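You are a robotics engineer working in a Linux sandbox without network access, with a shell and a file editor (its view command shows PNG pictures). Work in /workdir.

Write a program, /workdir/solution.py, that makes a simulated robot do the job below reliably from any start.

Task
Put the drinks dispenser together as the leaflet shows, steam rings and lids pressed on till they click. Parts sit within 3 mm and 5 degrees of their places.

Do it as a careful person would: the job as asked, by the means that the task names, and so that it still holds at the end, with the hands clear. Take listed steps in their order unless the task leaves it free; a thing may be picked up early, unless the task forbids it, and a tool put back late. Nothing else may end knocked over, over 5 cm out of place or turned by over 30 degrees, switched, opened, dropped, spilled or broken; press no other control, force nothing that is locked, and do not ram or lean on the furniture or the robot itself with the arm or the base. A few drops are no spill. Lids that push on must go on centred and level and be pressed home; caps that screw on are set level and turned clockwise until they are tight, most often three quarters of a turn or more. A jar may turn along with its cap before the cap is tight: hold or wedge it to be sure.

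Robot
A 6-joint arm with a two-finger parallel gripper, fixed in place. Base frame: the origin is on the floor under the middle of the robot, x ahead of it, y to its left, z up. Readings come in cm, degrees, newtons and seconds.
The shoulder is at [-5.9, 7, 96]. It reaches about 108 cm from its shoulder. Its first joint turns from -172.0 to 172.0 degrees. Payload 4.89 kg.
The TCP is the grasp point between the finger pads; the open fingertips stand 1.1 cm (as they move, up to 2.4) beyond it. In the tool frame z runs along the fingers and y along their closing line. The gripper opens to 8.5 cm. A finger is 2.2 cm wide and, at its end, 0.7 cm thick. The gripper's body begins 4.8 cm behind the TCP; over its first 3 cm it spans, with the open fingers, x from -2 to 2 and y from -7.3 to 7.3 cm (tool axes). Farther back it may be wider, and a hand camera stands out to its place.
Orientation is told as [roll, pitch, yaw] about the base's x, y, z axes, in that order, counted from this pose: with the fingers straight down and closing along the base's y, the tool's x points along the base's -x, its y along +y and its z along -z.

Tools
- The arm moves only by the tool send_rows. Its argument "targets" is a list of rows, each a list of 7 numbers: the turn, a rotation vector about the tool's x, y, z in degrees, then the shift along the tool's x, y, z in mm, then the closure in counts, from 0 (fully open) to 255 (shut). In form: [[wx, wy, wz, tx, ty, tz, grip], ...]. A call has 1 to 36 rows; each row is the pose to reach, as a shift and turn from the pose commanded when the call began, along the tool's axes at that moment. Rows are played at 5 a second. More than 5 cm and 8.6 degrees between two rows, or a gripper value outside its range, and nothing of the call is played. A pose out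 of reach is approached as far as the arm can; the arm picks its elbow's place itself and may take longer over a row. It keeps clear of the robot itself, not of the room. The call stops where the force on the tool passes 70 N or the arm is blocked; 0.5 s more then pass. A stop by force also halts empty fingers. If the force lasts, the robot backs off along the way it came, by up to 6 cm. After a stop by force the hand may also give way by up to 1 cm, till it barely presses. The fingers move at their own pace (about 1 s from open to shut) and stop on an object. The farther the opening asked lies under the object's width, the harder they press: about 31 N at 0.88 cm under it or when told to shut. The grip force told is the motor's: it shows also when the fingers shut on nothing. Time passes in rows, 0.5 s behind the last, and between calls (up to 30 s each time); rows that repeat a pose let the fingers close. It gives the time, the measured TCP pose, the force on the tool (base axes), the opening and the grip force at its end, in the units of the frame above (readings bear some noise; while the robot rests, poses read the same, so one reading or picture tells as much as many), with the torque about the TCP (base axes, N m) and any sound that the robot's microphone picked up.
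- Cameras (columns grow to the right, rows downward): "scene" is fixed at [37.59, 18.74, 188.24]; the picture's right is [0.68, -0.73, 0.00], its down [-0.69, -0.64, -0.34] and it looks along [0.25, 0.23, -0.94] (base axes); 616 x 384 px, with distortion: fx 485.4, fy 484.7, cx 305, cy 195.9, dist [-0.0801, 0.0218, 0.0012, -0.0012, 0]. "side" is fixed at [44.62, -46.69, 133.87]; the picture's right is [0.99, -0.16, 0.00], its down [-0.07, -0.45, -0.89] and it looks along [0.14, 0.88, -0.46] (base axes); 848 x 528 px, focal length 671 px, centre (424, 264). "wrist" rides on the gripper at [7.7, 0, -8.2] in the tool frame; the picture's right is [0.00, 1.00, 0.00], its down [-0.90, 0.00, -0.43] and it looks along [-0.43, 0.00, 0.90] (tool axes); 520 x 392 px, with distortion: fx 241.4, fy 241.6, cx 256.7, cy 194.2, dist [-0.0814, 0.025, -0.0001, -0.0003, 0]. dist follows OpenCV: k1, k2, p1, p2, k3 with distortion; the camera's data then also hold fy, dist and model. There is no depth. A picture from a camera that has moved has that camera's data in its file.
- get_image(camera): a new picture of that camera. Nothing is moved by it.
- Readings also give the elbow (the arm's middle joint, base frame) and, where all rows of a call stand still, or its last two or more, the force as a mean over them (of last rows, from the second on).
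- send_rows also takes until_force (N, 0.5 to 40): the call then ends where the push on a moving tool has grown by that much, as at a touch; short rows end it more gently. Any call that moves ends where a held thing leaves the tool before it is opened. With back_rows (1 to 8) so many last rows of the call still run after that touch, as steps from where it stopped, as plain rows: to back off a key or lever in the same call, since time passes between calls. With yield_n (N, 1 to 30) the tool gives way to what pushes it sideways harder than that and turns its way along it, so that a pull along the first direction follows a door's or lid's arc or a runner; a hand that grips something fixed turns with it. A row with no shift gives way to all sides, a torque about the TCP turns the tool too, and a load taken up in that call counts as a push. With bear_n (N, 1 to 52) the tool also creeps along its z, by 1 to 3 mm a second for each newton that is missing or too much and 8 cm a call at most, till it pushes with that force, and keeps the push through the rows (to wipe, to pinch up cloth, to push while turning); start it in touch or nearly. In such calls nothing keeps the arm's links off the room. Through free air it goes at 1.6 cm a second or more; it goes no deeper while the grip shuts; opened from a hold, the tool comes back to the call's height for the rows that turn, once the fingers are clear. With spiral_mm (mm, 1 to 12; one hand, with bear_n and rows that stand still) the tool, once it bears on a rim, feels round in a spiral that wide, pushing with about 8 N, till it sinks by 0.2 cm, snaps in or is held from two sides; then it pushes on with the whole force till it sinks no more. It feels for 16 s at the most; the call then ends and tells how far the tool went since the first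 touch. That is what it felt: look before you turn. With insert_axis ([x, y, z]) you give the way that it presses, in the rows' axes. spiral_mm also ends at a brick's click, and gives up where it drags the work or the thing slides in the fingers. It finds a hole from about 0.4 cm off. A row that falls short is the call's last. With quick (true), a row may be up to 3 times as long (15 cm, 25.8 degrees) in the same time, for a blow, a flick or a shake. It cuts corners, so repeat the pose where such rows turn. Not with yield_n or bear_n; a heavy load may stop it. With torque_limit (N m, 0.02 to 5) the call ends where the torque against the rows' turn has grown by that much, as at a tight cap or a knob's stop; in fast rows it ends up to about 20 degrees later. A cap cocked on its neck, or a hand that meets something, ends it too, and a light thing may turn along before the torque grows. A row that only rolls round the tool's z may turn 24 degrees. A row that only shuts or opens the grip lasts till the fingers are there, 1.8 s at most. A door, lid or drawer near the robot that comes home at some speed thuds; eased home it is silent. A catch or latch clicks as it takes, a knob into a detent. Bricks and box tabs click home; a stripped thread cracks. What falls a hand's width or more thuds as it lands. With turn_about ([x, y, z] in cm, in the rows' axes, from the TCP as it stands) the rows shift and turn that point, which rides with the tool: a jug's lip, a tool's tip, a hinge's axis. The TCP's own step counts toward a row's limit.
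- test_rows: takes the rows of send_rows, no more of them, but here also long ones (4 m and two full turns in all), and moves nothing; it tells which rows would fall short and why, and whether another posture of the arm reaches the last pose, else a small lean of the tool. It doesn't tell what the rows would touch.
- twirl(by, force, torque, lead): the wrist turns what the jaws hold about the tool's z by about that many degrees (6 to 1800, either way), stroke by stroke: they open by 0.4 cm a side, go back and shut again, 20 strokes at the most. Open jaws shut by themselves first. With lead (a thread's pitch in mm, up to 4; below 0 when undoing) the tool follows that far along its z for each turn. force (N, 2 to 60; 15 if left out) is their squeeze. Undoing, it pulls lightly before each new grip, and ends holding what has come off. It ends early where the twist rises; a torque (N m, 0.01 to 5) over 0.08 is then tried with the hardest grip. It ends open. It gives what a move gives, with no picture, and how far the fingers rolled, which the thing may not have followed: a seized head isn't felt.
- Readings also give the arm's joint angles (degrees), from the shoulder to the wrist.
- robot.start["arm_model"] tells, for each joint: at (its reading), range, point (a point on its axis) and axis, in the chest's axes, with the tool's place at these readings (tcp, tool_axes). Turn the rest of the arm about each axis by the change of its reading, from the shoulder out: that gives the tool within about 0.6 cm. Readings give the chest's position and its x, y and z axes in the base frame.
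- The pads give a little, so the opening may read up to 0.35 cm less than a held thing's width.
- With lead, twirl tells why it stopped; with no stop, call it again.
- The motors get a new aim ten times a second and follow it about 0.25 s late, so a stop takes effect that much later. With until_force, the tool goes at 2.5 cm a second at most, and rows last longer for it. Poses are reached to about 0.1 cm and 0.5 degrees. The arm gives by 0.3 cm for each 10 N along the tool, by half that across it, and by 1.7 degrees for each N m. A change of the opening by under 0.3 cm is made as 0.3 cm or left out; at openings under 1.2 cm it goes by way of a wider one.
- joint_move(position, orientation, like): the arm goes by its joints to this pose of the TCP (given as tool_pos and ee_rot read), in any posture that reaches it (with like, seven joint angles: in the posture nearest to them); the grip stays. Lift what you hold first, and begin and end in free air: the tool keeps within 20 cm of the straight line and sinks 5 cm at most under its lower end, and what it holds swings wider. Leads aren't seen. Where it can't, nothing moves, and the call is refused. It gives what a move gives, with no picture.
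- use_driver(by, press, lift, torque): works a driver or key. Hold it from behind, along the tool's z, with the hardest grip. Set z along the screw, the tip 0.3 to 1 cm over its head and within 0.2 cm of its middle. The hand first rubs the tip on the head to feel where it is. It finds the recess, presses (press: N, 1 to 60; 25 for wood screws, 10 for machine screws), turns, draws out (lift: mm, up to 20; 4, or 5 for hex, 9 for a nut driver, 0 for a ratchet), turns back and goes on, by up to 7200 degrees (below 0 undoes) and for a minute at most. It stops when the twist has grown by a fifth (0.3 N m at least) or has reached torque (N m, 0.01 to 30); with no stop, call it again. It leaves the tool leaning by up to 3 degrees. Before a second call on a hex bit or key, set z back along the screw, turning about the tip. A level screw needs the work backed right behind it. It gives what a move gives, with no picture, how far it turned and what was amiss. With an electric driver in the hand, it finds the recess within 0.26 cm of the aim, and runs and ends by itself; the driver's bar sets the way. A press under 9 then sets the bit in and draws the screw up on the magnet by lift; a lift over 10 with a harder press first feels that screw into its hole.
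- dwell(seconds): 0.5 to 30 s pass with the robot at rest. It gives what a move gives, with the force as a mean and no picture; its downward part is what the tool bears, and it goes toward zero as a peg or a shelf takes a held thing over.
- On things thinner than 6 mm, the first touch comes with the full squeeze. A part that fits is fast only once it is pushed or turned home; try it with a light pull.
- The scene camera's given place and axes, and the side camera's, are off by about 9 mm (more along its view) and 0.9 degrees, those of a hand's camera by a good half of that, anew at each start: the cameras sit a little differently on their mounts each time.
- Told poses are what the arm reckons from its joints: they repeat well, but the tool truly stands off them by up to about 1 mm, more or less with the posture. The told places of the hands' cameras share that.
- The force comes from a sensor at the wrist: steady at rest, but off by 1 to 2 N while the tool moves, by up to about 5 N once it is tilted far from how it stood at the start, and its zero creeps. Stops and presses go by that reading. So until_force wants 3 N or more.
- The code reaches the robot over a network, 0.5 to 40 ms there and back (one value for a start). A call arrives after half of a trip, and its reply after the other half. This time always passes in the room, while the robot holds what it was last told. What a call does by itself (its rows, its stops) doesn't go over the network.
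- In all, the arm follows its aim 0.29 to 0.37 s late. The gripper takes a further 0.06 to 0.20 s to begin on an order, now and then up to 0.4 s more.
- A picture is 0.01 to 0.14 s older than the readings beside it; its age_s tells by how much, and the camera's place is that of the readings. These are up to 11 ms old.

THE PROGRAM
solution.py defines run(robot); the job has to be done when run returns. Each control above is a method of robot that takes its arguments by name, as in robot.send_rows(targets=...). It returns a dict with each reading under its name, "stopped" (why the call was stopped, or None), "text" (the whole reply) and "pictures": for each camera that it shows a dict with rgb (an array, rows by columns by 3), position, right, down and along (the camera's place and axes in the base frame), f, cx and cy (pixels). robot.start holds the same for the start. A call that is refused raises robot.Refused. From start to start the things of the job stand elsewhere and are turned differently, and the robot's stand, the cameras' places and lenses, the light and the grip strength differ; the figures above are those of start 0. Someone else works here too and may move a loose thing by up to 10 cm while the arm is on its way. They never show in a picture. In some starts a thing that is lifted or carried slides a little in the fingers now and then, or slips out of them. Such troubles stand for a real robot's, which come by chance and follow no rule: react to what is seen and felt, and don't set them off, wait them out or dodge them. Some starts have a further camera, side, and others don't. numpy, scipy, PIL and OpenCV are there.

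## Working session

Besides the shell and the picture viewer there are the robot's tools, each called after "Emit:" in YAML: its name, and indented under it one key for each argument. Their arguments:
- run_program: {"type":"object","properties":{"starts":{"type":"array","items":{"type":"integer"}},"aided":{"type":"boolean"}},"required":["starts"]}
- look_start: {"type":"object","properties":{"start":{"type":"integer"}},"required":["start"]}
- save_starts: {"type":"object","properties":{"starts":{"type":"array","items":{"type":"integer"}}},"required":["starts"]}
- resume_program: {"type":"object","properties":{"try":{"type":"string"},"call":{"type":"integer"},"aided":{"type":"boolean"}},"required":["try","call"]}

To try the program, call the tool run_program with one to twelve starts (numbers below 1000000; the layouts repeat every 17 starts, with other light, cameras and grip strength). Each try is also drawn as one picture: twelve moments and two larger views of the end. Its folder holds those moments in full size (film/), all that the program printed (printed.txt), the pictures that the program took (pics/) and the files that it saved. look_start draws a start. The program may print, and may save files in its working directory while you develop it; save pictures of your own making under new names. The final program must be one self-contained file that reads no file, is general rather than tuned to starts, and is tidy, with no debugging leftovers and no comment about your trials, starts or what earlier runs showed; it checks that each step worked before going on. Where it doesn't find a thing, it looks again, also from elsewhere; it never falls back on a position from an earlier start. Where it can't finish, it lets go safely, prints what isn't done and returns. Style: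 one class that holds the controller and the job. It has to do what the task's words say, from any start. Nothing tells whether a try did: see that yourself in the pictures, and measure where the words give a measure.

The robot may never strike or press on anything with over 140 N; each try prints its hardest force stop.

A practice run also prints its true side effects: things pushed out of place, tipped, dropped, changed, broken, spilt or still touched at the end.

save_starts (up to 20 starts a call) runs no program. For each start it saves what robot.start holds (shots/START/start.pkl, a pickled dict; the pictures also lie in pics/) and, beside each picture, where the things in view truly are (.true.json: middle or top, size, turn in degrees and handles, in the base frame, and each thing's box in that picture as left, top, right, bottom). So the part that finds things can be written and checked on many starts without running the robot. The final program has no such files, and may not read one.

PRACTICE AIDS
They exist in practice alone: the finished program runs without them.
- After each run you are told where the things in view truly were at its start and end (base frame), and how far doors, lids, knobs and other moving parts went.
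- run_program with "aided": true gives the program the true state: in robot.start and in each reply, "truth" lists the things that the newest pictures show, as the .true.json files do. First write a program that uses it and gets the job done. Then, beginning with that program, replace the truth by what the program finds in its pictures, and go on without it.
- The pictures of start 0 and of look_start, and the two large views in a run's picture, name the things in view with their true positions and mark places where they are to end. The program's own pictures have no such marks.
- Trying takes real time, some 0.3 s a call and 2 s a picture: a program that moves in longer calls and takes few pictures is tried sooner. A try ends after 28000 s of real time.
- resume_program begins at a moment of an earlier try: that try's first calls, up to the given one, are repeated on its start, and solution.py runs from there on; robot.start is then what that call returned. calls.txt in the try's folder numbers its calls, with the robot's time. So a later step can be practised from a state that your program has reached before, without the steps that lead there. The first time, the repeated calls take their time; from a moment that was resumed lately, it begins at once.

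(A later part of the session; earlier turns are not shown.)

Emit:
run_program:
  starts: [250,251,252,253,254,255,256,257,258,259,260,261]
  aided: true

```text
start 250: the program ran to its end; ended at 968 s after 484 calls; force stops 0; side effects: none; picture: runs/040_start250/film.png
truly, at the start (base frame, cm): drinks dispenser body middle [56.0, 46.2, 81.9], turned -46.0 degrees; drip pan middle [80.5, 28.8, 75.7], turned -44.0 degrees; drip grid middle [72.5, 21.8, 75.5], turned -44.0 degrees; red nozzle middle [69.1, 34.2, 76.6], turned -44.0 degrees; mixing funnel middle [61.3, 23.1, 76.7], turned -44.0 degrees; orange canister middle [44.5, 65.6, 78.3], turned -44.0 degrees; powder stirrer middle [17.6, 77.4, 76.8], turned 130.0 degrees; red nozzle middle [74.3, 11.8, 76.6], turned 8.0 degrees; mixing funnel middle [89.8, 15.8, 75.7], turned 9.0 degrees; cocoa canister middle [38.1, 72.0, 78.3], turned -44.0 degrees; powder stirrer middle [30.2, 64.0, 77.8], turned -44.0 degrees; red nozzle middle [88.0, 12.5, 75.2], turned 19.0 degrees; mixing funnel middle [74.8, 0.8, 75.7], turned 137.0 degrees; tea canister middle [31.6, 78.3, 78.3], turned -44.0 degrees; powder stirrer middle [36.6, 57.7, 77.8], turned -44.0 degrees; steam ring middle [56.6, 18.2, 75.7], turned -44.0 degrees
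truly, at the end (base frame, cm): drinks dispenser body middle [55.9, 46.1, 81.9], turned -46.0 degrees; drip pan middle [50.8, 41.3, 75.9], turned -46.0 degrees; drip grid middle [52.4, 42.8, 76.5], turned 134.0 degrees; red nozzle middle [47.2, 48.7, 85.1], turned -22.0 degrees; mixing funnel middle [47.1, 48.6, 87.4], turned -20.0 degrees; orange canister middle [51.3, 52.6, 92.3], turned -47.0 degrees; powder stirrer middle [64.1, 43.1, 92.2], turned 44.0 degrees; red nozzle middle [52.6, 43.0, 85.1], turned 39.0 degrees; mixing funnel middle [52.5, 43.0, 87.4], turned 69.0 degrees; cocoa canister middle [56.8, 46.9, 92.3], turned -47.0 degrees; powder stirrer middle [58.9, 48.8, 92.2], turned -47.0 degrees; red nozzle middle [58.0, 37.3, 85.1], turned 90.0 degrees; mixing funnel middle [58.0, 37.3, 87.4], turned -175.0 degrees; tea canister middle [62.1, 41.2, 92.3], turned -46.0 degrees; powder stirrer middle [53.3, 54.5, 92.2], turned -47.0 degrees; steam ring middle [47.1, 48.6, 89.2], turned -13.0 degrees
The dispenser is assembled.
t968 real1360 cpu66 rss238

start 251: the program ran to its end; ended at 968 s after 506 calls; force stops 0; side effects: none; picture: runs/040_start251/film.png
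truly, at the start (base frame, cm): drinks dispenser body middle [66.1, 49.5, 81.9], turned -50.0 degrees; drip pan middle [92.5, 33.8, 75.7], turned -45.0 degrees; drip grid middle [84.3, 27.0, 75.5], turned -45.0 degrees; red nozzle middle [83.1, 43.1, 76.6], turned 54.0 degrees; mixing funnel middle [73.1, 28.6, 76.7], turned -45.0 degrees; orange canister middle [55.2, 68.6, 78.3], turned -45.0 degrees; powder stirrer middle [29.2, 80.0, 76.8], turned 150.0 degrees; red nozzle middle [90.8, 9.8, 75.6], turned 155.0 degrees; mixing funnel middle [79.5, 22.2, 76.7], turned -45.0 degrees; cocoa canister middle [48.8, 75.0, 78.3], turned -45.0 degrees; powder stirrer middle [40.9, 67.0, 77.8], turned -45.0 degrees; red nozzle middle [87.0, 6.3, 75.6], turned 156.0 degrees; mixing funnel middle [103.2, 23.5, 75.7], turned -125.0 degrees; tea canister middle [42.4, 81.3, 78.3], turned -45.0 degrees; powder stirrer middle [44.6, 61.0, 77.8], turned 72.0 degrees; steam ring middle [68.3, 23.8, 75.7], turned -45.0 degrees
truly, at the end (base frame, cm): drinks dispenser body middle [66.1, 49.5, 81.9], turned -50.0 degrees; drip pan middle [60.6, 44.9, 75.9], turned -50.0 degrees; drip grid middle [62.4, 46.3, 76.5], turned -50.0 degrees; red nozzle middle [57.6, 52.6, 85.1], turned 85.0 degrees; mixing funnel middle [57.6, 52.5, 87.4], turned -29.0 degrees; orange canister middle [61.9, 56.1, 92.3], turned -50.0 degrees; powder stirrer middle [74.1, 46.0, 92.2], turned 129.0 degrees; red nozzle middle [62.6, 46.5, 85.1], turned -170.0 degrees; mixing funnel middle [62.6, 46.4, 87.4], turned -25.0 degrees; cocoa canister middle [66.9, 50.2, 92.3], turned -50.0 degrees; powder stirrer middle [69.0, 52.0, 92.2], turned -49.0 degrees; red nozzle middle [67.7, 40.6, 85.1], turned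 -171.0 degrees; mixing funnel middle [67.7, 40.5, 87.4], turned -103.0 degrees; tea canister middle [72.0, 44.2, 92.3], turned -50.0 degrees; powder stirrer middle [64.1, 57.9, 92.2], turned 40.0 degrees; steam ring middle [57.6, 52.5, 89.2], turned -23.0 degrees
The dispenser is assembled.
t968 real1332 cpu72 rss239 REV

start 252: the program ran to its end; ended at 1155 s after 579 calls; force stops 0; side effects: none; picture: runs/040_start252/film.png
truly, at the start (base frame, cm): drinks dispenser body middle [57.6, 50.3, 81.9], turned -51.0 degrees; drip pan middle [81.9, 30.3, 75.7], turned -45.0 degrees; drip grid middle [73.7, 23.5, 75.5], turned -45.0 degrees; red nozzle middle [69.4, 38.7, 76.6], turned -120.0 degrees; mixing funnel middle [62.5, 25.0, 76.7], turned -45.0 degrees; orange canister middle [44.5, 65.1, 78.3], turned -45.0 degrees; powder stirrer middle [24.0, 80.0, 76.8], turned 141.0 degrees; red nozzle middle [89.8, 16.8, 75.6], turned -122.0 degrees; mixing funnel middle [68.9, 18.7, 76.7], turned -45.0 degrees; cocoa canister middle [38.2, 71.4, 78.3], turned -45.0 degrees; powder stirrer middle [28.2, 62.4, 77.8], turned -137.0 degrees; red nozzle middle [74.9, 11.1, 76.6], turned 48.0 degrees; mixing funnel middle [81.6, 8.6, 75.7], turned -107.0 degrees; tea canister middle [31.8, 77.8, 78.3], turned -45.0 degrees; powder stirrer middle [40.8, 36.8, 76.8], turned 64.0 degrees; steam ring middle [57.7, 20.2, 75.7], turned -45.0 degrees
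truly, at the end (base frame, cm): drinks dispenser body middle [57.7, 50.3, 81.9], turned -51.0 degrees; drip pan middle [52.0, 45.9, 75.9], turned -51.0 degrees; drip grid middle [53.8, 47.3, 76.5], turned -51.0 degrees; red nozzle middle [49.2, 53.6, 85.1], turned -107.0 degrees; mixing funnel middle [49.1, 53.6, 87.4], turned -20.0 degrees; orange canister middle [53.7, 57.0, 92.3], turned -51.0 degrees; powder stirrer middle [65.5, 46.7, 92.2], turned 130.0 degrees; red nozzle middle [59.0, 41.4, 85.1], turned -95.0 degrees; mixing funnel middle [54.2, 47.5, 87.4], turned -22.0 degrees; cocoa canister middle [58.5, 51.1, 92.3], turned -51.0 degrees; powder stirrer middle [60.7, 52.8, 92.2], turned -141.0 degrees; red nozzle middle [54.2, 47.5, 85.1], turned 81.0 degrees; mixing funnel middle [58.9, 41.4, 87.4], turned -52.0 degrees; tea canister middle [63.4, 44.9, 92.3], turned -51.0 degrees; powder stirrer middle [55.8, 58.8, 92.2], turned 38.0 degrees; steam ring middle [49.1, 53.6, 89.2], turned -11.0 degrees
The dispenser is assembled.
t1155 real1578 cpu104 rss238 13:slipped out; 13:slipped out; REV; 18:slipped out

start 253: the program ran to its end; ended at 1203 s after 619 calls; force stops 0; side effects: none; picture: runs/040_start253/film.png
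truly, at the start (base frame, cm): drinks dispenser body middle [69.6, 61.1, 81.9], turned 153.0 degrees; drip pan middle [92.5, 40.9, 75.7], turned -45.0 degrees; drip grid middle [84.3, 34.1, 75.5], turned -45.0 degrees; red nozzle middle [81.2, 46.5, 76.6], turned -45.0 degrees; mixing funnel middle [73.1, 35.6, 76.7], turned -45.0 degrees; orange canister middle [55.2, 75.7, 78.3], turned -45.0 degrees; powder stirrer middle [30.5, 87.3, 76.8], turned -12.0 degrees; red nozzle middle [84.9, 42.8, 76.6], turned -45.0 degrees; mixing funnel middle [79.5, 29.3, 76.7], turned -45.0 degrees; cocoa canister middle [48.8, 82.0, 78.3], turned -45.0 degrees; powder stirrer middle [40.9, 74.1, 77.8], turned -45.0 degrees; red nozzle middle [100.5, 28.1, 75.6], turned 141.0 degrees; mixing funnel middle [94.7, 21.8, 75.7], turned 87.0 degrees; tea canister middle [42.4, 88.4, 78.3], turned -45.0 degrees; powder stirrer middle [36.8, 59.3, 77.8], turned -121.0 degrees; steam ring middle [68.3, 30.8, 75.7], turned -45.0 degrees
truly, at the end (base frame, cm): drinks dispenser body middle [65.7, 55.0, 81.9], turned -120.0 degrees; drip pan middle [59.5, 58.6, 75.9], turned -120.0 degrees; drip grid middle [61.5, 57.6, 76.5], turned -120.0 degrees; red nozzle middle [65.7, 64.1, 85.1], turned -30.0 degrees; mixing funnel middle [65.7, 64.2, 87.4], turned -140.0 degrees; orange canister middle [70.5, 61.3, 92.3], turned -120.0 degrees; powder stirrer middle [65.2, 46.4, 92.2], turned -31.0 degrees; red nozzle middle [61.8, 57.4, 85.1], turned -46.0 degrees; mixing funnel middle [61.9, 57.5, 87.4], turned 3.0 degrees; cocoa canister middle [66.6, 54.5, 92.3], turned -120.0 degrees; powder stirrer middle [72.9, 59.8, 92.2], turned -33.0 degrees; red nozzle middle [57.8, 50.6, 85.1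], turned 135.0 degrees; mixing funnel middle [57.7, 50.6, 87.4], turned 85.0 degrees; tea canister middle [62.8, 47.8, 92.3], turned -120.0 degrees; powder stirrer middle [69.0, 53.1, 92.2], turned -119.0 degrees; steam ring middle [65.7, 64.2, 89.2], turned -20.0 degrees
The dispenser is assembled.
t1203 real1644 cpu101 rss255 body:slipped out; 1:slipped out; 19:slipped out

start 254: the program ran to its end; ended at 1125 s after 592 calls; force stops 0; side effects: none; picture: runs/040_start254/film.png
truly, at the start (base frame, cm): drinks dispenser body middle [65.6, 43.0, 81.9], turned -45.0 degrees; drip pan middle [92.5, 26.7, 75.7], turned -45.0 degrees; drip grid middle [84.3, 19.9, 75.5], turned -45.0 degrees; red nozzle middle [81.3, 39.1, 75.2], turned -140.0 degrees; mixing funnel middle [73.1, 21.5, 76.7], turned -45.0 degrees; orange canister middle [55.2, 61.5, 78.3], turned -45.0 degrees; powder stirrer middle [32.7, 67.0, 77.8], turned -148.0 degrees; red nozzle middle [96.0, 8.6, 75.6], turned 66.0 degrees; mixing funnel middle [79.5, 15.1, 76.7], turned -45.0 degrees; cocoa canister middle [48.8, 67.9, 78.3], turned -45.0 degrees; powder stirrer middle [40.9, 60.0, 77.8], turned -45.0 degrees; red nozzle middle [103.4, 16.8, 75.6], turned 46.0 degrees; mixing funnel middle [85.8, 8.8, 76.7], turned -45.0 degrees; tea canister middle [42.4, 74.2, 78.3], turned -45.0 degrees; powder stirrer middle [44.6, 47.0, 77.8], turned -111.0 degrees; steam ring middle [68.3, 16.7, 75.7], turned -45.0 degrees
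truly, at the end (base frame, cm): drinks dispenser body middle [65.6, 43.0, 81.9], turned -45.0 degrees; drip pan middle [60.5, 37.9, 75.9], turned -45.0 degrees; drip grid middle [62.2, 39.5, 76.5], turned 135.0 degrees; red nozzle middle [57.0, 45.4, 85.1], turned 61.0 degrees; mixing funnel middle [57.1, 45.4, 87.4], turned -27.0 degrees; orange canister middle [60.9, 49.2, 92.3], turned -45.0 degrees; powder stirrer middle [73.9, 40.1, 92.2], turned 127.0 degrees; red nozzle middle [62.4, 39.7, 85.1], turned 93.0 degrees; mixing funnel middle [62.4, 39.7, 87.4], turned -41.0 degrees; cocoa canister middle [66.4, 43.7, 92.3], turned -45.0 degrees; powder stirrer middle [68.4, 45.7, 92.2], turned -45.0 degrees; red nozzle middle [68.0, 34.3, 85.1], turned 62.0 degrees; mixing funnel middle [68.0, 34.3, 87.4], turned -27.0 degrees; tea canister middle [71.9, 38.2, 92.3], turned -45.0 degrees; powder stirrer middle [62.9, 51.2, 92.2], turned -145.0 degrees; steam ring middle [57.1, 45.4, 89.2], turned -15.0 degrees
The dispenser is assembled.
t1125 real1560 cpu89 rss304 17:slipped out

start 255: the program ran to its end; ended at 1001 s after 525 calls; force stops 0; side effects: none; picture: runs/040_start255/film.png
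truly, at the start (base frame, cm): drinks dispenser body middle [66.8, 50.3, 81.9], turned -38.0 degrees; drip pan middle [92.5, 33.8, 75.7], turned -45.0 degrees; drip grid middle [84.3, 27.0, 75.5], turned -45.0 degrees; red nozzle middle [81.2, 39.5, 76.6], turned -45.0 degrees; mixing funnel middle [73.1, 28.6, 76.7], turned -45.0 degrees; orange canister middle [55.2, 68.6, 78.3], turned -45.0 degrees; powder stirrer middle [31.9, 80.8, 76.8], turned -39.0 degrees; red nozzle middle [84.9, 35.8, 76.6], turned -45.0 degrees; mixing funnel middle [79.5, 22.2, 76.7], turned -45.0 degrees; cocoa canister middle [48.8, 75.0, 78.3], turned -45.0 degrees; powder stirrer middle [40.9, 67.0, 77.8], turned -45.0 degrees; red nozzle middle [86.9, 7.4, 75.6], turned 99.0 degrees; mixing funnel middle [90.6, 11.6, 76.3], turned -129.0 degrees; tea canister middle [42.4, 81.3, 78.3], turned -45.0 degrees; powder stirrer middle [48.9, 48.3, 76.0], turned -132.0 degrees; steam ring middle [68.3, 23.8, 75.7], turned -45.0 degrees
truly, at the end (base frame, cm): drinks dispenser body middle [66.8, 50.3, 81.9], turned -38.0 degrees; drip pan middle [62.4, 44.6, 75.9], turned -38.0 degrees; drip grid middle [63.8, 46.5, 76.5], turned -38.0 degrees; red nozzle middle [57.8, 51.6, 85.1], turned -38.0 degrees; mixing funnel middle [57.7, 51.6, 87.4], turned -54.0 degrees; orange canister middle [61.4, 56.0, 92.3], turned -38.0 degrees; powder stirrer middle [75.3, 48.6, 92.2], turned -126.0 degrees; red nozzle middle [64.0, 46.8, 85.1], turned -30.0 degrees; mixing funnel middle [64.0, 46.9, 87.4], turned -30.0 degrees; cocoa canister middle [67.6, 51.2, 92.3], turned -38.0 degrees; powder stirrer middle [69.3, 53.5, 92.2], turned -38.0 degrees; red nozzle middle [70.1, 42.1, 85.1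], turned 122.0 degrees; mixing funnel middle [70.1, 42.1, 87.4], turned -76.0 degrees; tea canister middle [73.6, 46.5, 92.3], turned -38.0 degrees; powder stirrer middle [63.2, 58.2, 92.2], turned -37.0 degrees; steam ring middle [57.7, 51.6, 89.2], turned -24.0 degrees
The dispenser is assembled.
t1001 real1378 cpu77 rss236 REV

start 256: the program ran to its end; ended at 648 s after 348 calls; force stops 0; side effects: none; picture: runs/040_start256/film.png
truly, at the start (base frame, cm): drinks dispenser body middle [60.2, 57.6, 81.9], turned -43.0 degrees; drip pan middle [85.4, 40.9, 75.7], turned -45.0 degrees; drip grid middle [77.2, 34.1, 75.5], turned -45.0 degrees; red nozzle middle [74.1, 46.5, 76.6], turned -45.0 degrees; mixing funnel middle [66.0, 35.6, 76.7], turned -45.0 degrees; orange canister middle [48.1, 75.7, 78.3], turned -45.0 degrees; powder stirrer middle [28.9, 79.6, 77.8], turned 57.0 degrees; red nozzle middle [94.1, 25.3, 75.2], turned 54.0 degrees; mixing funnel middle [72.4, 29.3, 76.7], turned -45.0 degrees; cocoa canister middle [41.7, 82.0, 78.3], turned -45.0 degrees; powder stirrer middle [33.8, 74.1, 77.8], turned -45.0 degrees; red nozzle middle [95.7, 31.5, 75.6], turned 90.0 degrees; mixing funnel middle [84.3, 17.8, 75.7], turned -18.0 degrees; tea canister middle [35.4, 88.4, 78.3], turned -45.0 degrees; powder stirrer middle [42.9, 66.2, 77.8], turned -111.0 degrees; steam ring middle [61.2, 30.8, 75.7], turned -45.0 degrees
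truly, at the end (base frame, cm): drinks dispenser body middle [60.2, 57.6, 81.9], turned -43.0 degrees; drip pan middle [55.3, 52.3, 75.9], turned -43.0 degrees; drip grid middle [56.9, 53.9, 76.5], turned 137.0 degrees; red nozzle middle [51.4, 59.7, 85.1], turned -30.0 degrees; mixing funnel middle [66.0, 35.7, 76.7], turned -45.0 degrees; orange canister middle [48.1, 75.7, 78.3], turned -45.0 degrees; powder stirrer middle [28.9, 79.6, 77.8], turned 57.0 degrees; red nozzle middle [84.3, 29.7, 76.2], turned 20.0 degrees; mixing funnel middle [72.4, 29.3, 76.7], turned -45.0 degrees; cocoa canister middle [41.7, 82.0, 78.3], turned -45.0 degrees; powder stirrer middle [33.8, 74.1, 77.8], turned -45.0 degrees; red nozzle middle [57.1, 54.2, 85.1], turned 108.0 degrees; mixing funnel middle [84.3, 17.8, 75.7], turned -18.0 degrees; tea canister middle [35.4, 88.4, 78.3], turned -45.0 degrees; powder stirrer middle [42.9, 66.2, 77.8], turned -111.0 degrees; steam ring middle [61.2, 30.8, 75.7], turned -45.0 degrees
ABORT
t648 real816 cpu60 rss240 4:slipped out; 4:isn't where it was; 4:isn't where it was; 4:isn't where it was; 4:isn't where it was; 4:isn't where it was; 4:isn't where it was; 4:isn't where it was

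start 257: the program ran to its end; ended at 1073 s after 568 calls; force stops 0; side effects: none; picture: runs/040_start257/film.png
truly, at the start (base frame, cm): drinks dispenser body middle [67.4, 56.0, 81.9], turned 54.0 degrees; drip pan middle [89.0, 37.3, 75.7], turned -45.0 degrees; drip grid middle [80.8, 30.5, 75.5], turned -45.0 degrees; red nozzle middle [76.5, 45.5, 76.6], turned -62.0 degrees; mixing funnel middle [69.6, 32.1, 76.7], turned -45.0 degrees; orange canister middle [51.2, 72.7, 78.3], turned -46.0 degrees; powder stirrer middle [28.5, 79.7, 77.8], turned 109.0 degrees; red nozzle middle [68.2, 22.6, 76.6], turned 141.0 degrees; mixing funnel middle [75.9, 25.7, 76.7], turned -45.0 degrees; cocoa canister middle [45.0, 79.1, 78.3], turned -46.0 degrees; powder stirrer middle [36.9, 71.4, 77.8], turned -46.0 degrees; red nozzle middle [90.9, 19.4, 75.6], turned -22.0 degrees; mixing funnel middle [96.7, 22.8, 75.7], turned -28.0 degrees; tea canister middle [38.7, 85.6, 78.3], turned -46.0 degrees; powder stirrer middle [40.0, 61.8, 77.8], turned 155.0 degrees; steam ring middle [64.8, 27.3, 75.7], turned -45.0 degrees
truly, at the end (base frame, cm): drinks dispenser body middle [67.4, 56.0, 81.9], turned 54.0 degrees; drip pan middle [73.2, 51.9, 75.9], turned 54.0 degrees; drip grid middle [71.4, 53.2, 76.5], turned 54.0 degrees; red nozzle middle [66.5, 47.0, 85.1], turned -69.0 degrees; mixing funnel middle [66.5, 47.1, 87.4], turned 9.0 degrees; orange canister middle [62.0, 50.4, 92.3], turned 54.0 degrees; powder stirrer middle [68.8, 64.5, 92.2], turned 46.0 degrees; red nozzle middle [71.0, 53.4, 85.1], turned 159.0 degrees; mixing funnel middle [71.0, 53.3, 87.4], turned -24.0 degrees; cocoa canister middle [66.5, 56.6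, 92.3], turned 54.0 degrees; powder stirrer middle [64.3, 58.2, 92.2], turned -35.0 degrees; red nozzle middle [75.6, 59.7, 85.1], turned 10.0 degrees; mixing funnel middle [75.7, 59.7, 87.4], turned -46.0 degrees; tea canister middle [71.1, 62.9, 92.3], turned 54.0 degrees; powder stirrer middle [59.7, 52.1, 92.2], turned 145.0 degrees; steam ring middle [66.5, 47.1, 89.2], turned -24.0 degrees
The dispenser is assembled.
t1073 real1485 cpu66 rss246 1:no hold on the part

start 258: the program ran to its end; ended at 1217 s after 618 calls; force stops 0; side effects: none; picture: runs/040_start258/film.png
truly, at the start (base frame, cm): drinks dispenser body middle [56.3, 42.5, 81.9], turned -131.0 degrees; drip pan middle [81.9, 30.3, 75.7], turned -45.0 degrees; drip grid middle [73.7, 23.5, 75.5], turned -45.0 degrees; red nozzle middle [70.7, 38.6, 76.6], turned -36.0 degrees; mixing funnel middle [62.5, 25.0, 76.7], turned -45.0 degrees; orange canister middle [50.4, 65.5, 78.3], turned 80.0 degrees; powder stirrer middle [27.1, 78.1, 77.8], turned -141.0 degrees; red nozzle middle [74.2, 32.2, 76.6], turned -45.0 degrees; mixing funnel middle [89.4, 16.6, 76.2], turned 121.0 degrees; cocoa canister middle [37.9, 70.2, 78.3], turned -48.0 degrees; powder stirrer middle [29.5, 62.7, 77.8], turned -48.0 degrees; red nozzle middle [84.0, 22.5, 76.6], turned -45.0 degrees; mixing funnel middle [80.9, 6.8, 75.7], turned -83.0 degrees; tea canister middle [38.6, 85.4, 77.3], turned -135.0 degrees; powder stirrer middle [41.0, 56.2, 77.8], turned 121.0 degrees; steam ring middle [57.7, 20.2, 75.7], turned -45.0 degrees
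truly, at the end (base frame, cm): drinks dispenser body middle [56.3, 45.5, 81.9], turned -115.0 degrees; drip pan middle [49.9, 48.5, 75.9], turned -115.0 degrees; drip grid middle [51.9, 47.5, 76.5], turned 65.0 degrees; mixing funnel middle [55.5, 54.4, 87.4], turned 30.0 degrees; orange canister middle [60.7, 52.1, 92.3], turned -115.0 degrees; powder stirrer middle [59.9, 43.7, 92.2], turned 153.0 degrees; mixing funnel middle [52.1, 47.4, 87.4], turned 154.0 degrees; cocoa canister middle [57.4, 45.0, 92.3], turned -115.0 degrees; powder stirrer middle [63.3, 50.9, 92.2], turned -115.0 degrees; red nozzle middle [49.1, 40.3, 85.1], turned 128.0 degrees; mixing funnel middle [49.2, 40.3, 87.4], turned -52.0 degrees; tea canister middle [54.0, 38.0, 92.3], turned -115.0 degrees; powder stirrer middle [56.6, 36.8, 92.2], turned 65.0 degrees; steam ring middle [55.5, 54.4, 89.2], turned -19.0 degrees; orange canister lid middle [63.2, 50.9, 96.3], turned -115.0 degrees; steam ring middle [52.1, 47.4, 89.2], turned -18.0 degrees
The dispenser is assembled.
t1217 real1647 cpu92 rss248 4:slipped out; REV; 13:slipped out

start 259: the program ran to its end; ended at 1434 s after 729 calls; force stops 0; side effects: none; picture: runs/040_start259/film.png
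truly, at the start (base frame, cm): drinks dispenser body middle [61.7, 53.6, 81.9], turned -133.0 degrees; drip pan middle [92.5, 40.9, 75.7], turned -45.0 degrees; drip grid middle [84.3, 34.1, 75.5], turned -45.0 degrees; red nozzle middle [72.2, 47.3, 75.2], turned -133.0 degrees; mixing funnel middle [73.1, 35.6, 76.7], turned -45.0 degrees; orange canister middle [55.2, 75.0, 78.3], turned -45.0 degrees; powder stirrer middle [24.8, 85.6, 75.3], turned -119.0 degrees; red nozzle middle [104.8, 30.2, 75.2], turned -99.0 degrees; mixing funnel middle [79.5, 29.3, 76.7], turned -45.0 degrees; cocoa canister middle [48.8, 81.3, 78.3], turned -45.0 degrees; powder stirrer middle [38.5, 72.1, 77.8], turned -139.0 degrees; red nozzle middle [97.6, 24.2, 75.6], turned 90.0 degrees; mixing funnel middle [85.8, 22.9, 76.7], turned -45.0 degrees; tea canister middle [45.2, 93.7, 78.3], turned -150.0 degrees; powder stirrer middle [47.3, 67.1, 77.8], turned -45.0 degrees; steam ring middle [68.3, 30.8, 75.7], turned -45.0 degrees
truly, at the end (base frame, cm): drinks dispenser body middle [64.5, 53.7, 81.9], turned -117.0 degrees; drip pan middle [58.2, 57.1, 75.9], turned -117.0 degrees; drip grid middle [60.2, 56.0, 76.5], turned 63.0 degrees; mixing funnel middle [64.1, 62.7, 87.4], turned -6.0 degrees; orange canister middle [69.1, 60.0, 92.3], turned -117.0 degrees; powder stirrer middle [64.3, 45.0, 92.2], turned -27.0 degrees; red nozzle middle [57.0, 48.9, 85.1], turned -12.0 degrees; mixing funnel middle [60.5, 55.8, 87.4], turned 10.0 degrees; cocoa canister middle [65.5, 53.2, 92.3], turned -118.0 degrees; powder stirrer middle [67.9, 52.0, 92.2], turned 161.0 degrees; red nozzle middle [60.5, 55.8, 85.1], turned 107.0 degrees; mixing funnel middle [57.0, 48.9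, 87.4], turned -19.0 degrees; tea canister middle [61.9, 46.3, 92.3], turned -117.0 degrees; powder stirrer middle [71.6, 58.8, 92.2], turned -28.0 degrees; steam ring middle [64.1, 62.7, 89.2], turned -30.0 degrees; orange canister lid middle [71.6, 58.7, 96.3], turned 63.0 degrees
The dispenser is assembled.
t1434 real1905 cpu97 rss248 11:slipped out; 12:slipped out; 16:slipped out

start 260: the program ran to its end; ended at 1258 s after 625 calls; force stops 0; side effects: none; picture: runs/040_start260/film.png
truly, at the start (base frame, cm): drinks dispenser body middle [57.2, 41.6, 81.9], turned 139.0 degrees; drip pan middle [81.9, 23.2, 75.7], turned -45.0 degrees; drip grid middle [73.7, 16.4, 75.5], turned -45.0 degrees; red nozzle middle [70.6, 28.8, 76.6], turned -45.0 degrees; mixing funnel middle [62.5, 18.0, 76.7], turned -45.0 degrees; orange canister middle [45.0, 58.1, 78.3], turned -45.0 degrees; powder stirrer middle [24.8, 74.6, 76.8], turned -149.0 degrees; red nozzle middle [83.4, 3.9, 75.6], turned -60.0 degrees; mixing funnel middle [68.9, 11.6, 76.7], turned -45.0 degrees; cocoa canister middle [38.7, 64.5, 78.3], turned -45.0 degrees; powder stirrer middle [30.7, 56.6, 77.8], turned -45.0 degrees; red nozzle middle [89.9, 6.5, 75.2], turned 23.0 degrees; mixing funnel middle [75.2, 5.2, 76.7], turned -45.0 degrees; tea canister middle [32.3, 70.9, 78.3], turned -45.0 degrees; powder stirrer middle [37.1, 50.2, 77.8], turned -45.0 degrees; steam ring middle [75.0, -6.1, 74.7], turned 70.0 degrees
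truly, at the end (base frame, cm): drinks dispenser body middle [54.5, 39.0, 81.9], turned 140.0 degrees; drip pan middle [59.1, 44.6, 75.9], turned 140.0 degrees; drip grid middle [57.7, 42.8, 76.5], turned 140.0 degrees; red nozzle middle [63.4, 37.4, 85.1], turned -41.0 degrees; mixing funnel middle [63.4, 37.4, 87.4], turned -16.0 degrees; orange canister middle [59.8, 33.2, 92.3], turned 140.0 degrees; powder stirrer middle [46.1, 41.0, 92.2], turned 140.0 degrees; red nozzle middle [57.4, 42.4, 85.1], turned -25.0 degrees; mixing funnel middle [57.3, 42.4, 87.4], turned -17.0 degrees; cocoa canister middle [53.8, 38.2, 92.3], turned 140.0 degrees; powder stirrer middle [52.0, 36.1, 92.2], turned -41.0 degrees; red nozzle middle [51.5, 47.5, 85.1], turned -25.0 degrees; mixing funnel middle [51.5, 47.5, 87.4], turned -9.0 degrees; tea canister middle [47.9, 43.2, 92.3], turned 140.0 degrees; powder stirrer middle [57.9, 31.0, 92.2], turned -40.0 degrees; steam ring middle [51.5, 47.5, 89.2], turned 134.0 degrees
The dispenser is assembled.
t1258 real1683 cpu82 rss240 9:slipped out; 11:slipped out; 11:slipped out

start 261: the program ran to its end; ended at 1267 s after 645 calls; force stops 0; side effects: none; picture: runs/040_start261/film.png
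truly, at the start (base frame, cm): drinks dispenser body middle [60.4, 48.6, 81.9], turned -152.0 degrees; drip pan middle [85.4, 33.8, 75.7], turned -45.0 degrees; drip grid middle [77.2, 27.0, 75.5], turned -45.0 degrees; red nozzle middle [74.1, 39.5, 76.6], turned -45.0 degrees; mixing funnel middle [66.0, 28.6, 76.7], turned -45.0 degrees; orange canister middle [48.1, 68.6, 78.3], turned -45.0 degrees; powder stirrer middle [21.9, 81.5, 76.8], turned 48.0 degrees; red nozzle middle [89.6, 16.3, 75.6], turned 38.0 degrees; mixing funnel middle [72.4, 22.2, 76.7], turned -45.0 degrees; cocoa canister middle [41.7, 75.0, 78.3], turned -45.0 degrees; powder stirrer middle [33.8, 67.0, 77.8], turned -45.0 degrees; red nozzle middle [95.5, 17.6, 75.6], turned -42.0 degrees; mixing funnel middle [78.8, 15.8, 76.7], turned -45.0 degrees; tea canister middle [35.4, 81.3, 78.3], turned -45.0 degrees; powder stirrer middle [42.6, 52.1, 76.8], turned 137.0 degrees; steam ring middle [61.1, 21.9, 75.7], turned 50.0 degrees
truly, at the end (base frame, cm): drinks dispenser body middle [57.4, 48.8, 81.9], turned -160.0 degrees; drip pan middle [54.9, 55.5, 75.9], turned -160.0 degrees; drip grid middle [55.7, 53.4, 76.5], turned -160.0 degrees; red nozzle middle [63.2, 55.7, 85.1], turned -24.0 degrees; mixing funnel middle [63.1, 55.8, 87.4], turned -21.0 degrees; orange canister middle [65.0, 50.5, 92.3], turned -160.0 degrees; powder stirrer middle [58.8, 45.2, 92.2], turned 21.0 degrees; red nozzle middle [55.7, 53.0, 85.1], turned 74.0 degrees; mixing funnel middle [55.7, 53.0, 87.4], turned -60.0 degrees; cocoa canister middle [57.8, 47.8, 92.3], turned -160.0 degrees; powder stirrer middle [66.0, 47.9, 92.2], turned -69.0 degrees; red nozzle middle [48.5, 50.4, 85.1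], turned 114.0 degrees; mixing funnel middle [48.5, 50.5, 87.4], turned -6.0 degrees; tea canister middle [50.5, 45.1, 92.3], turned -160.0 degrees; powder stirrer middle [51.4, 42.5, 92.2], turned 120.0 degrees; steam ring middle [63.1, 55.8, 89.2], turned 166.0 degrees
The dispenser is assembled.
t1267 real1590 cpu78 rss240 1:slipped out; 6:no hold on the part; 8:didn't go in
```

```bash
cd /workdir; ls runs | tail -15; cat dev/l.py; wc -l src/*.py; cat dev/cfg.json
```

```text
038_start1010
038_start1011
039_start1009
040_start250
040_start251
040_start252
040_start253
040_start254
040_start255
040_start256
040_start257
040_start258
040_start259
040_start260
040_start261
import sys,re,glob
# l.py RUN from_call to_call [regex to keep]
rows=open(glob.glob(f'/workdir/runs/{sys.argv[1]}/log.txt')[0]).read().split('\n')
for x in rows:
    m=re.match(r'\s*([\d.]+) c(\d+) (.*)',x)
    if not m or not int(sys.argv[2])<=int(m[2])<=int(sys.argv[3]): continue
    t=m[3].strip()
    if len(sys.argv)>4:
        if not re.search(sys.argv[4],t): continue
    elif re.match(r'steady|seat|width|body \d+ .* m0\.[5-9]',t): continue
    t=re.sub(r'\s+',' ',t).replace('[ ','[').replace(' ]',']'); t=re.sub(r'(?<![\d])0\.(?=\d)','.',t); t=re.sub(r' real\d+| was\[.*?\]| body\[.*?\]|final=','',t).replace("'until_force': ",'u').replace('stopped in ','')
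    print(m[2],t[:170])
   174 src/a_geometry.py
   180 src/b_shapes.py
   543 src/c_vision.py
   364 src/d_planning.py
   780 src/e_job.py
  2041 total
{"stop":20,"errors":7,"keep":1,"verbose":0,"drop":0,"reverse":["green"]}
```

```bash
cd /workdir; ls runs/040_start256 | head -50; grep -n "isn't where\|step \|slip" runs/040_start256/printed.txt | head -80
```

```text
calls.txt
dbg
film
film.png
log.txt
pics
printed.txt
solution.py
state0.pkl
state1.pkl
state2.pkl
state3.pkl
state4.pkl
views.pkl
2:t648 real816 cpu60 rss240 4:slipped out; 4:isn't where it was; 4:isn't where it was; 4:isn't where it was; 4:isn't where it was; 4:isn't where it was; 4:isn't where it was; 4:isn't where it was
```

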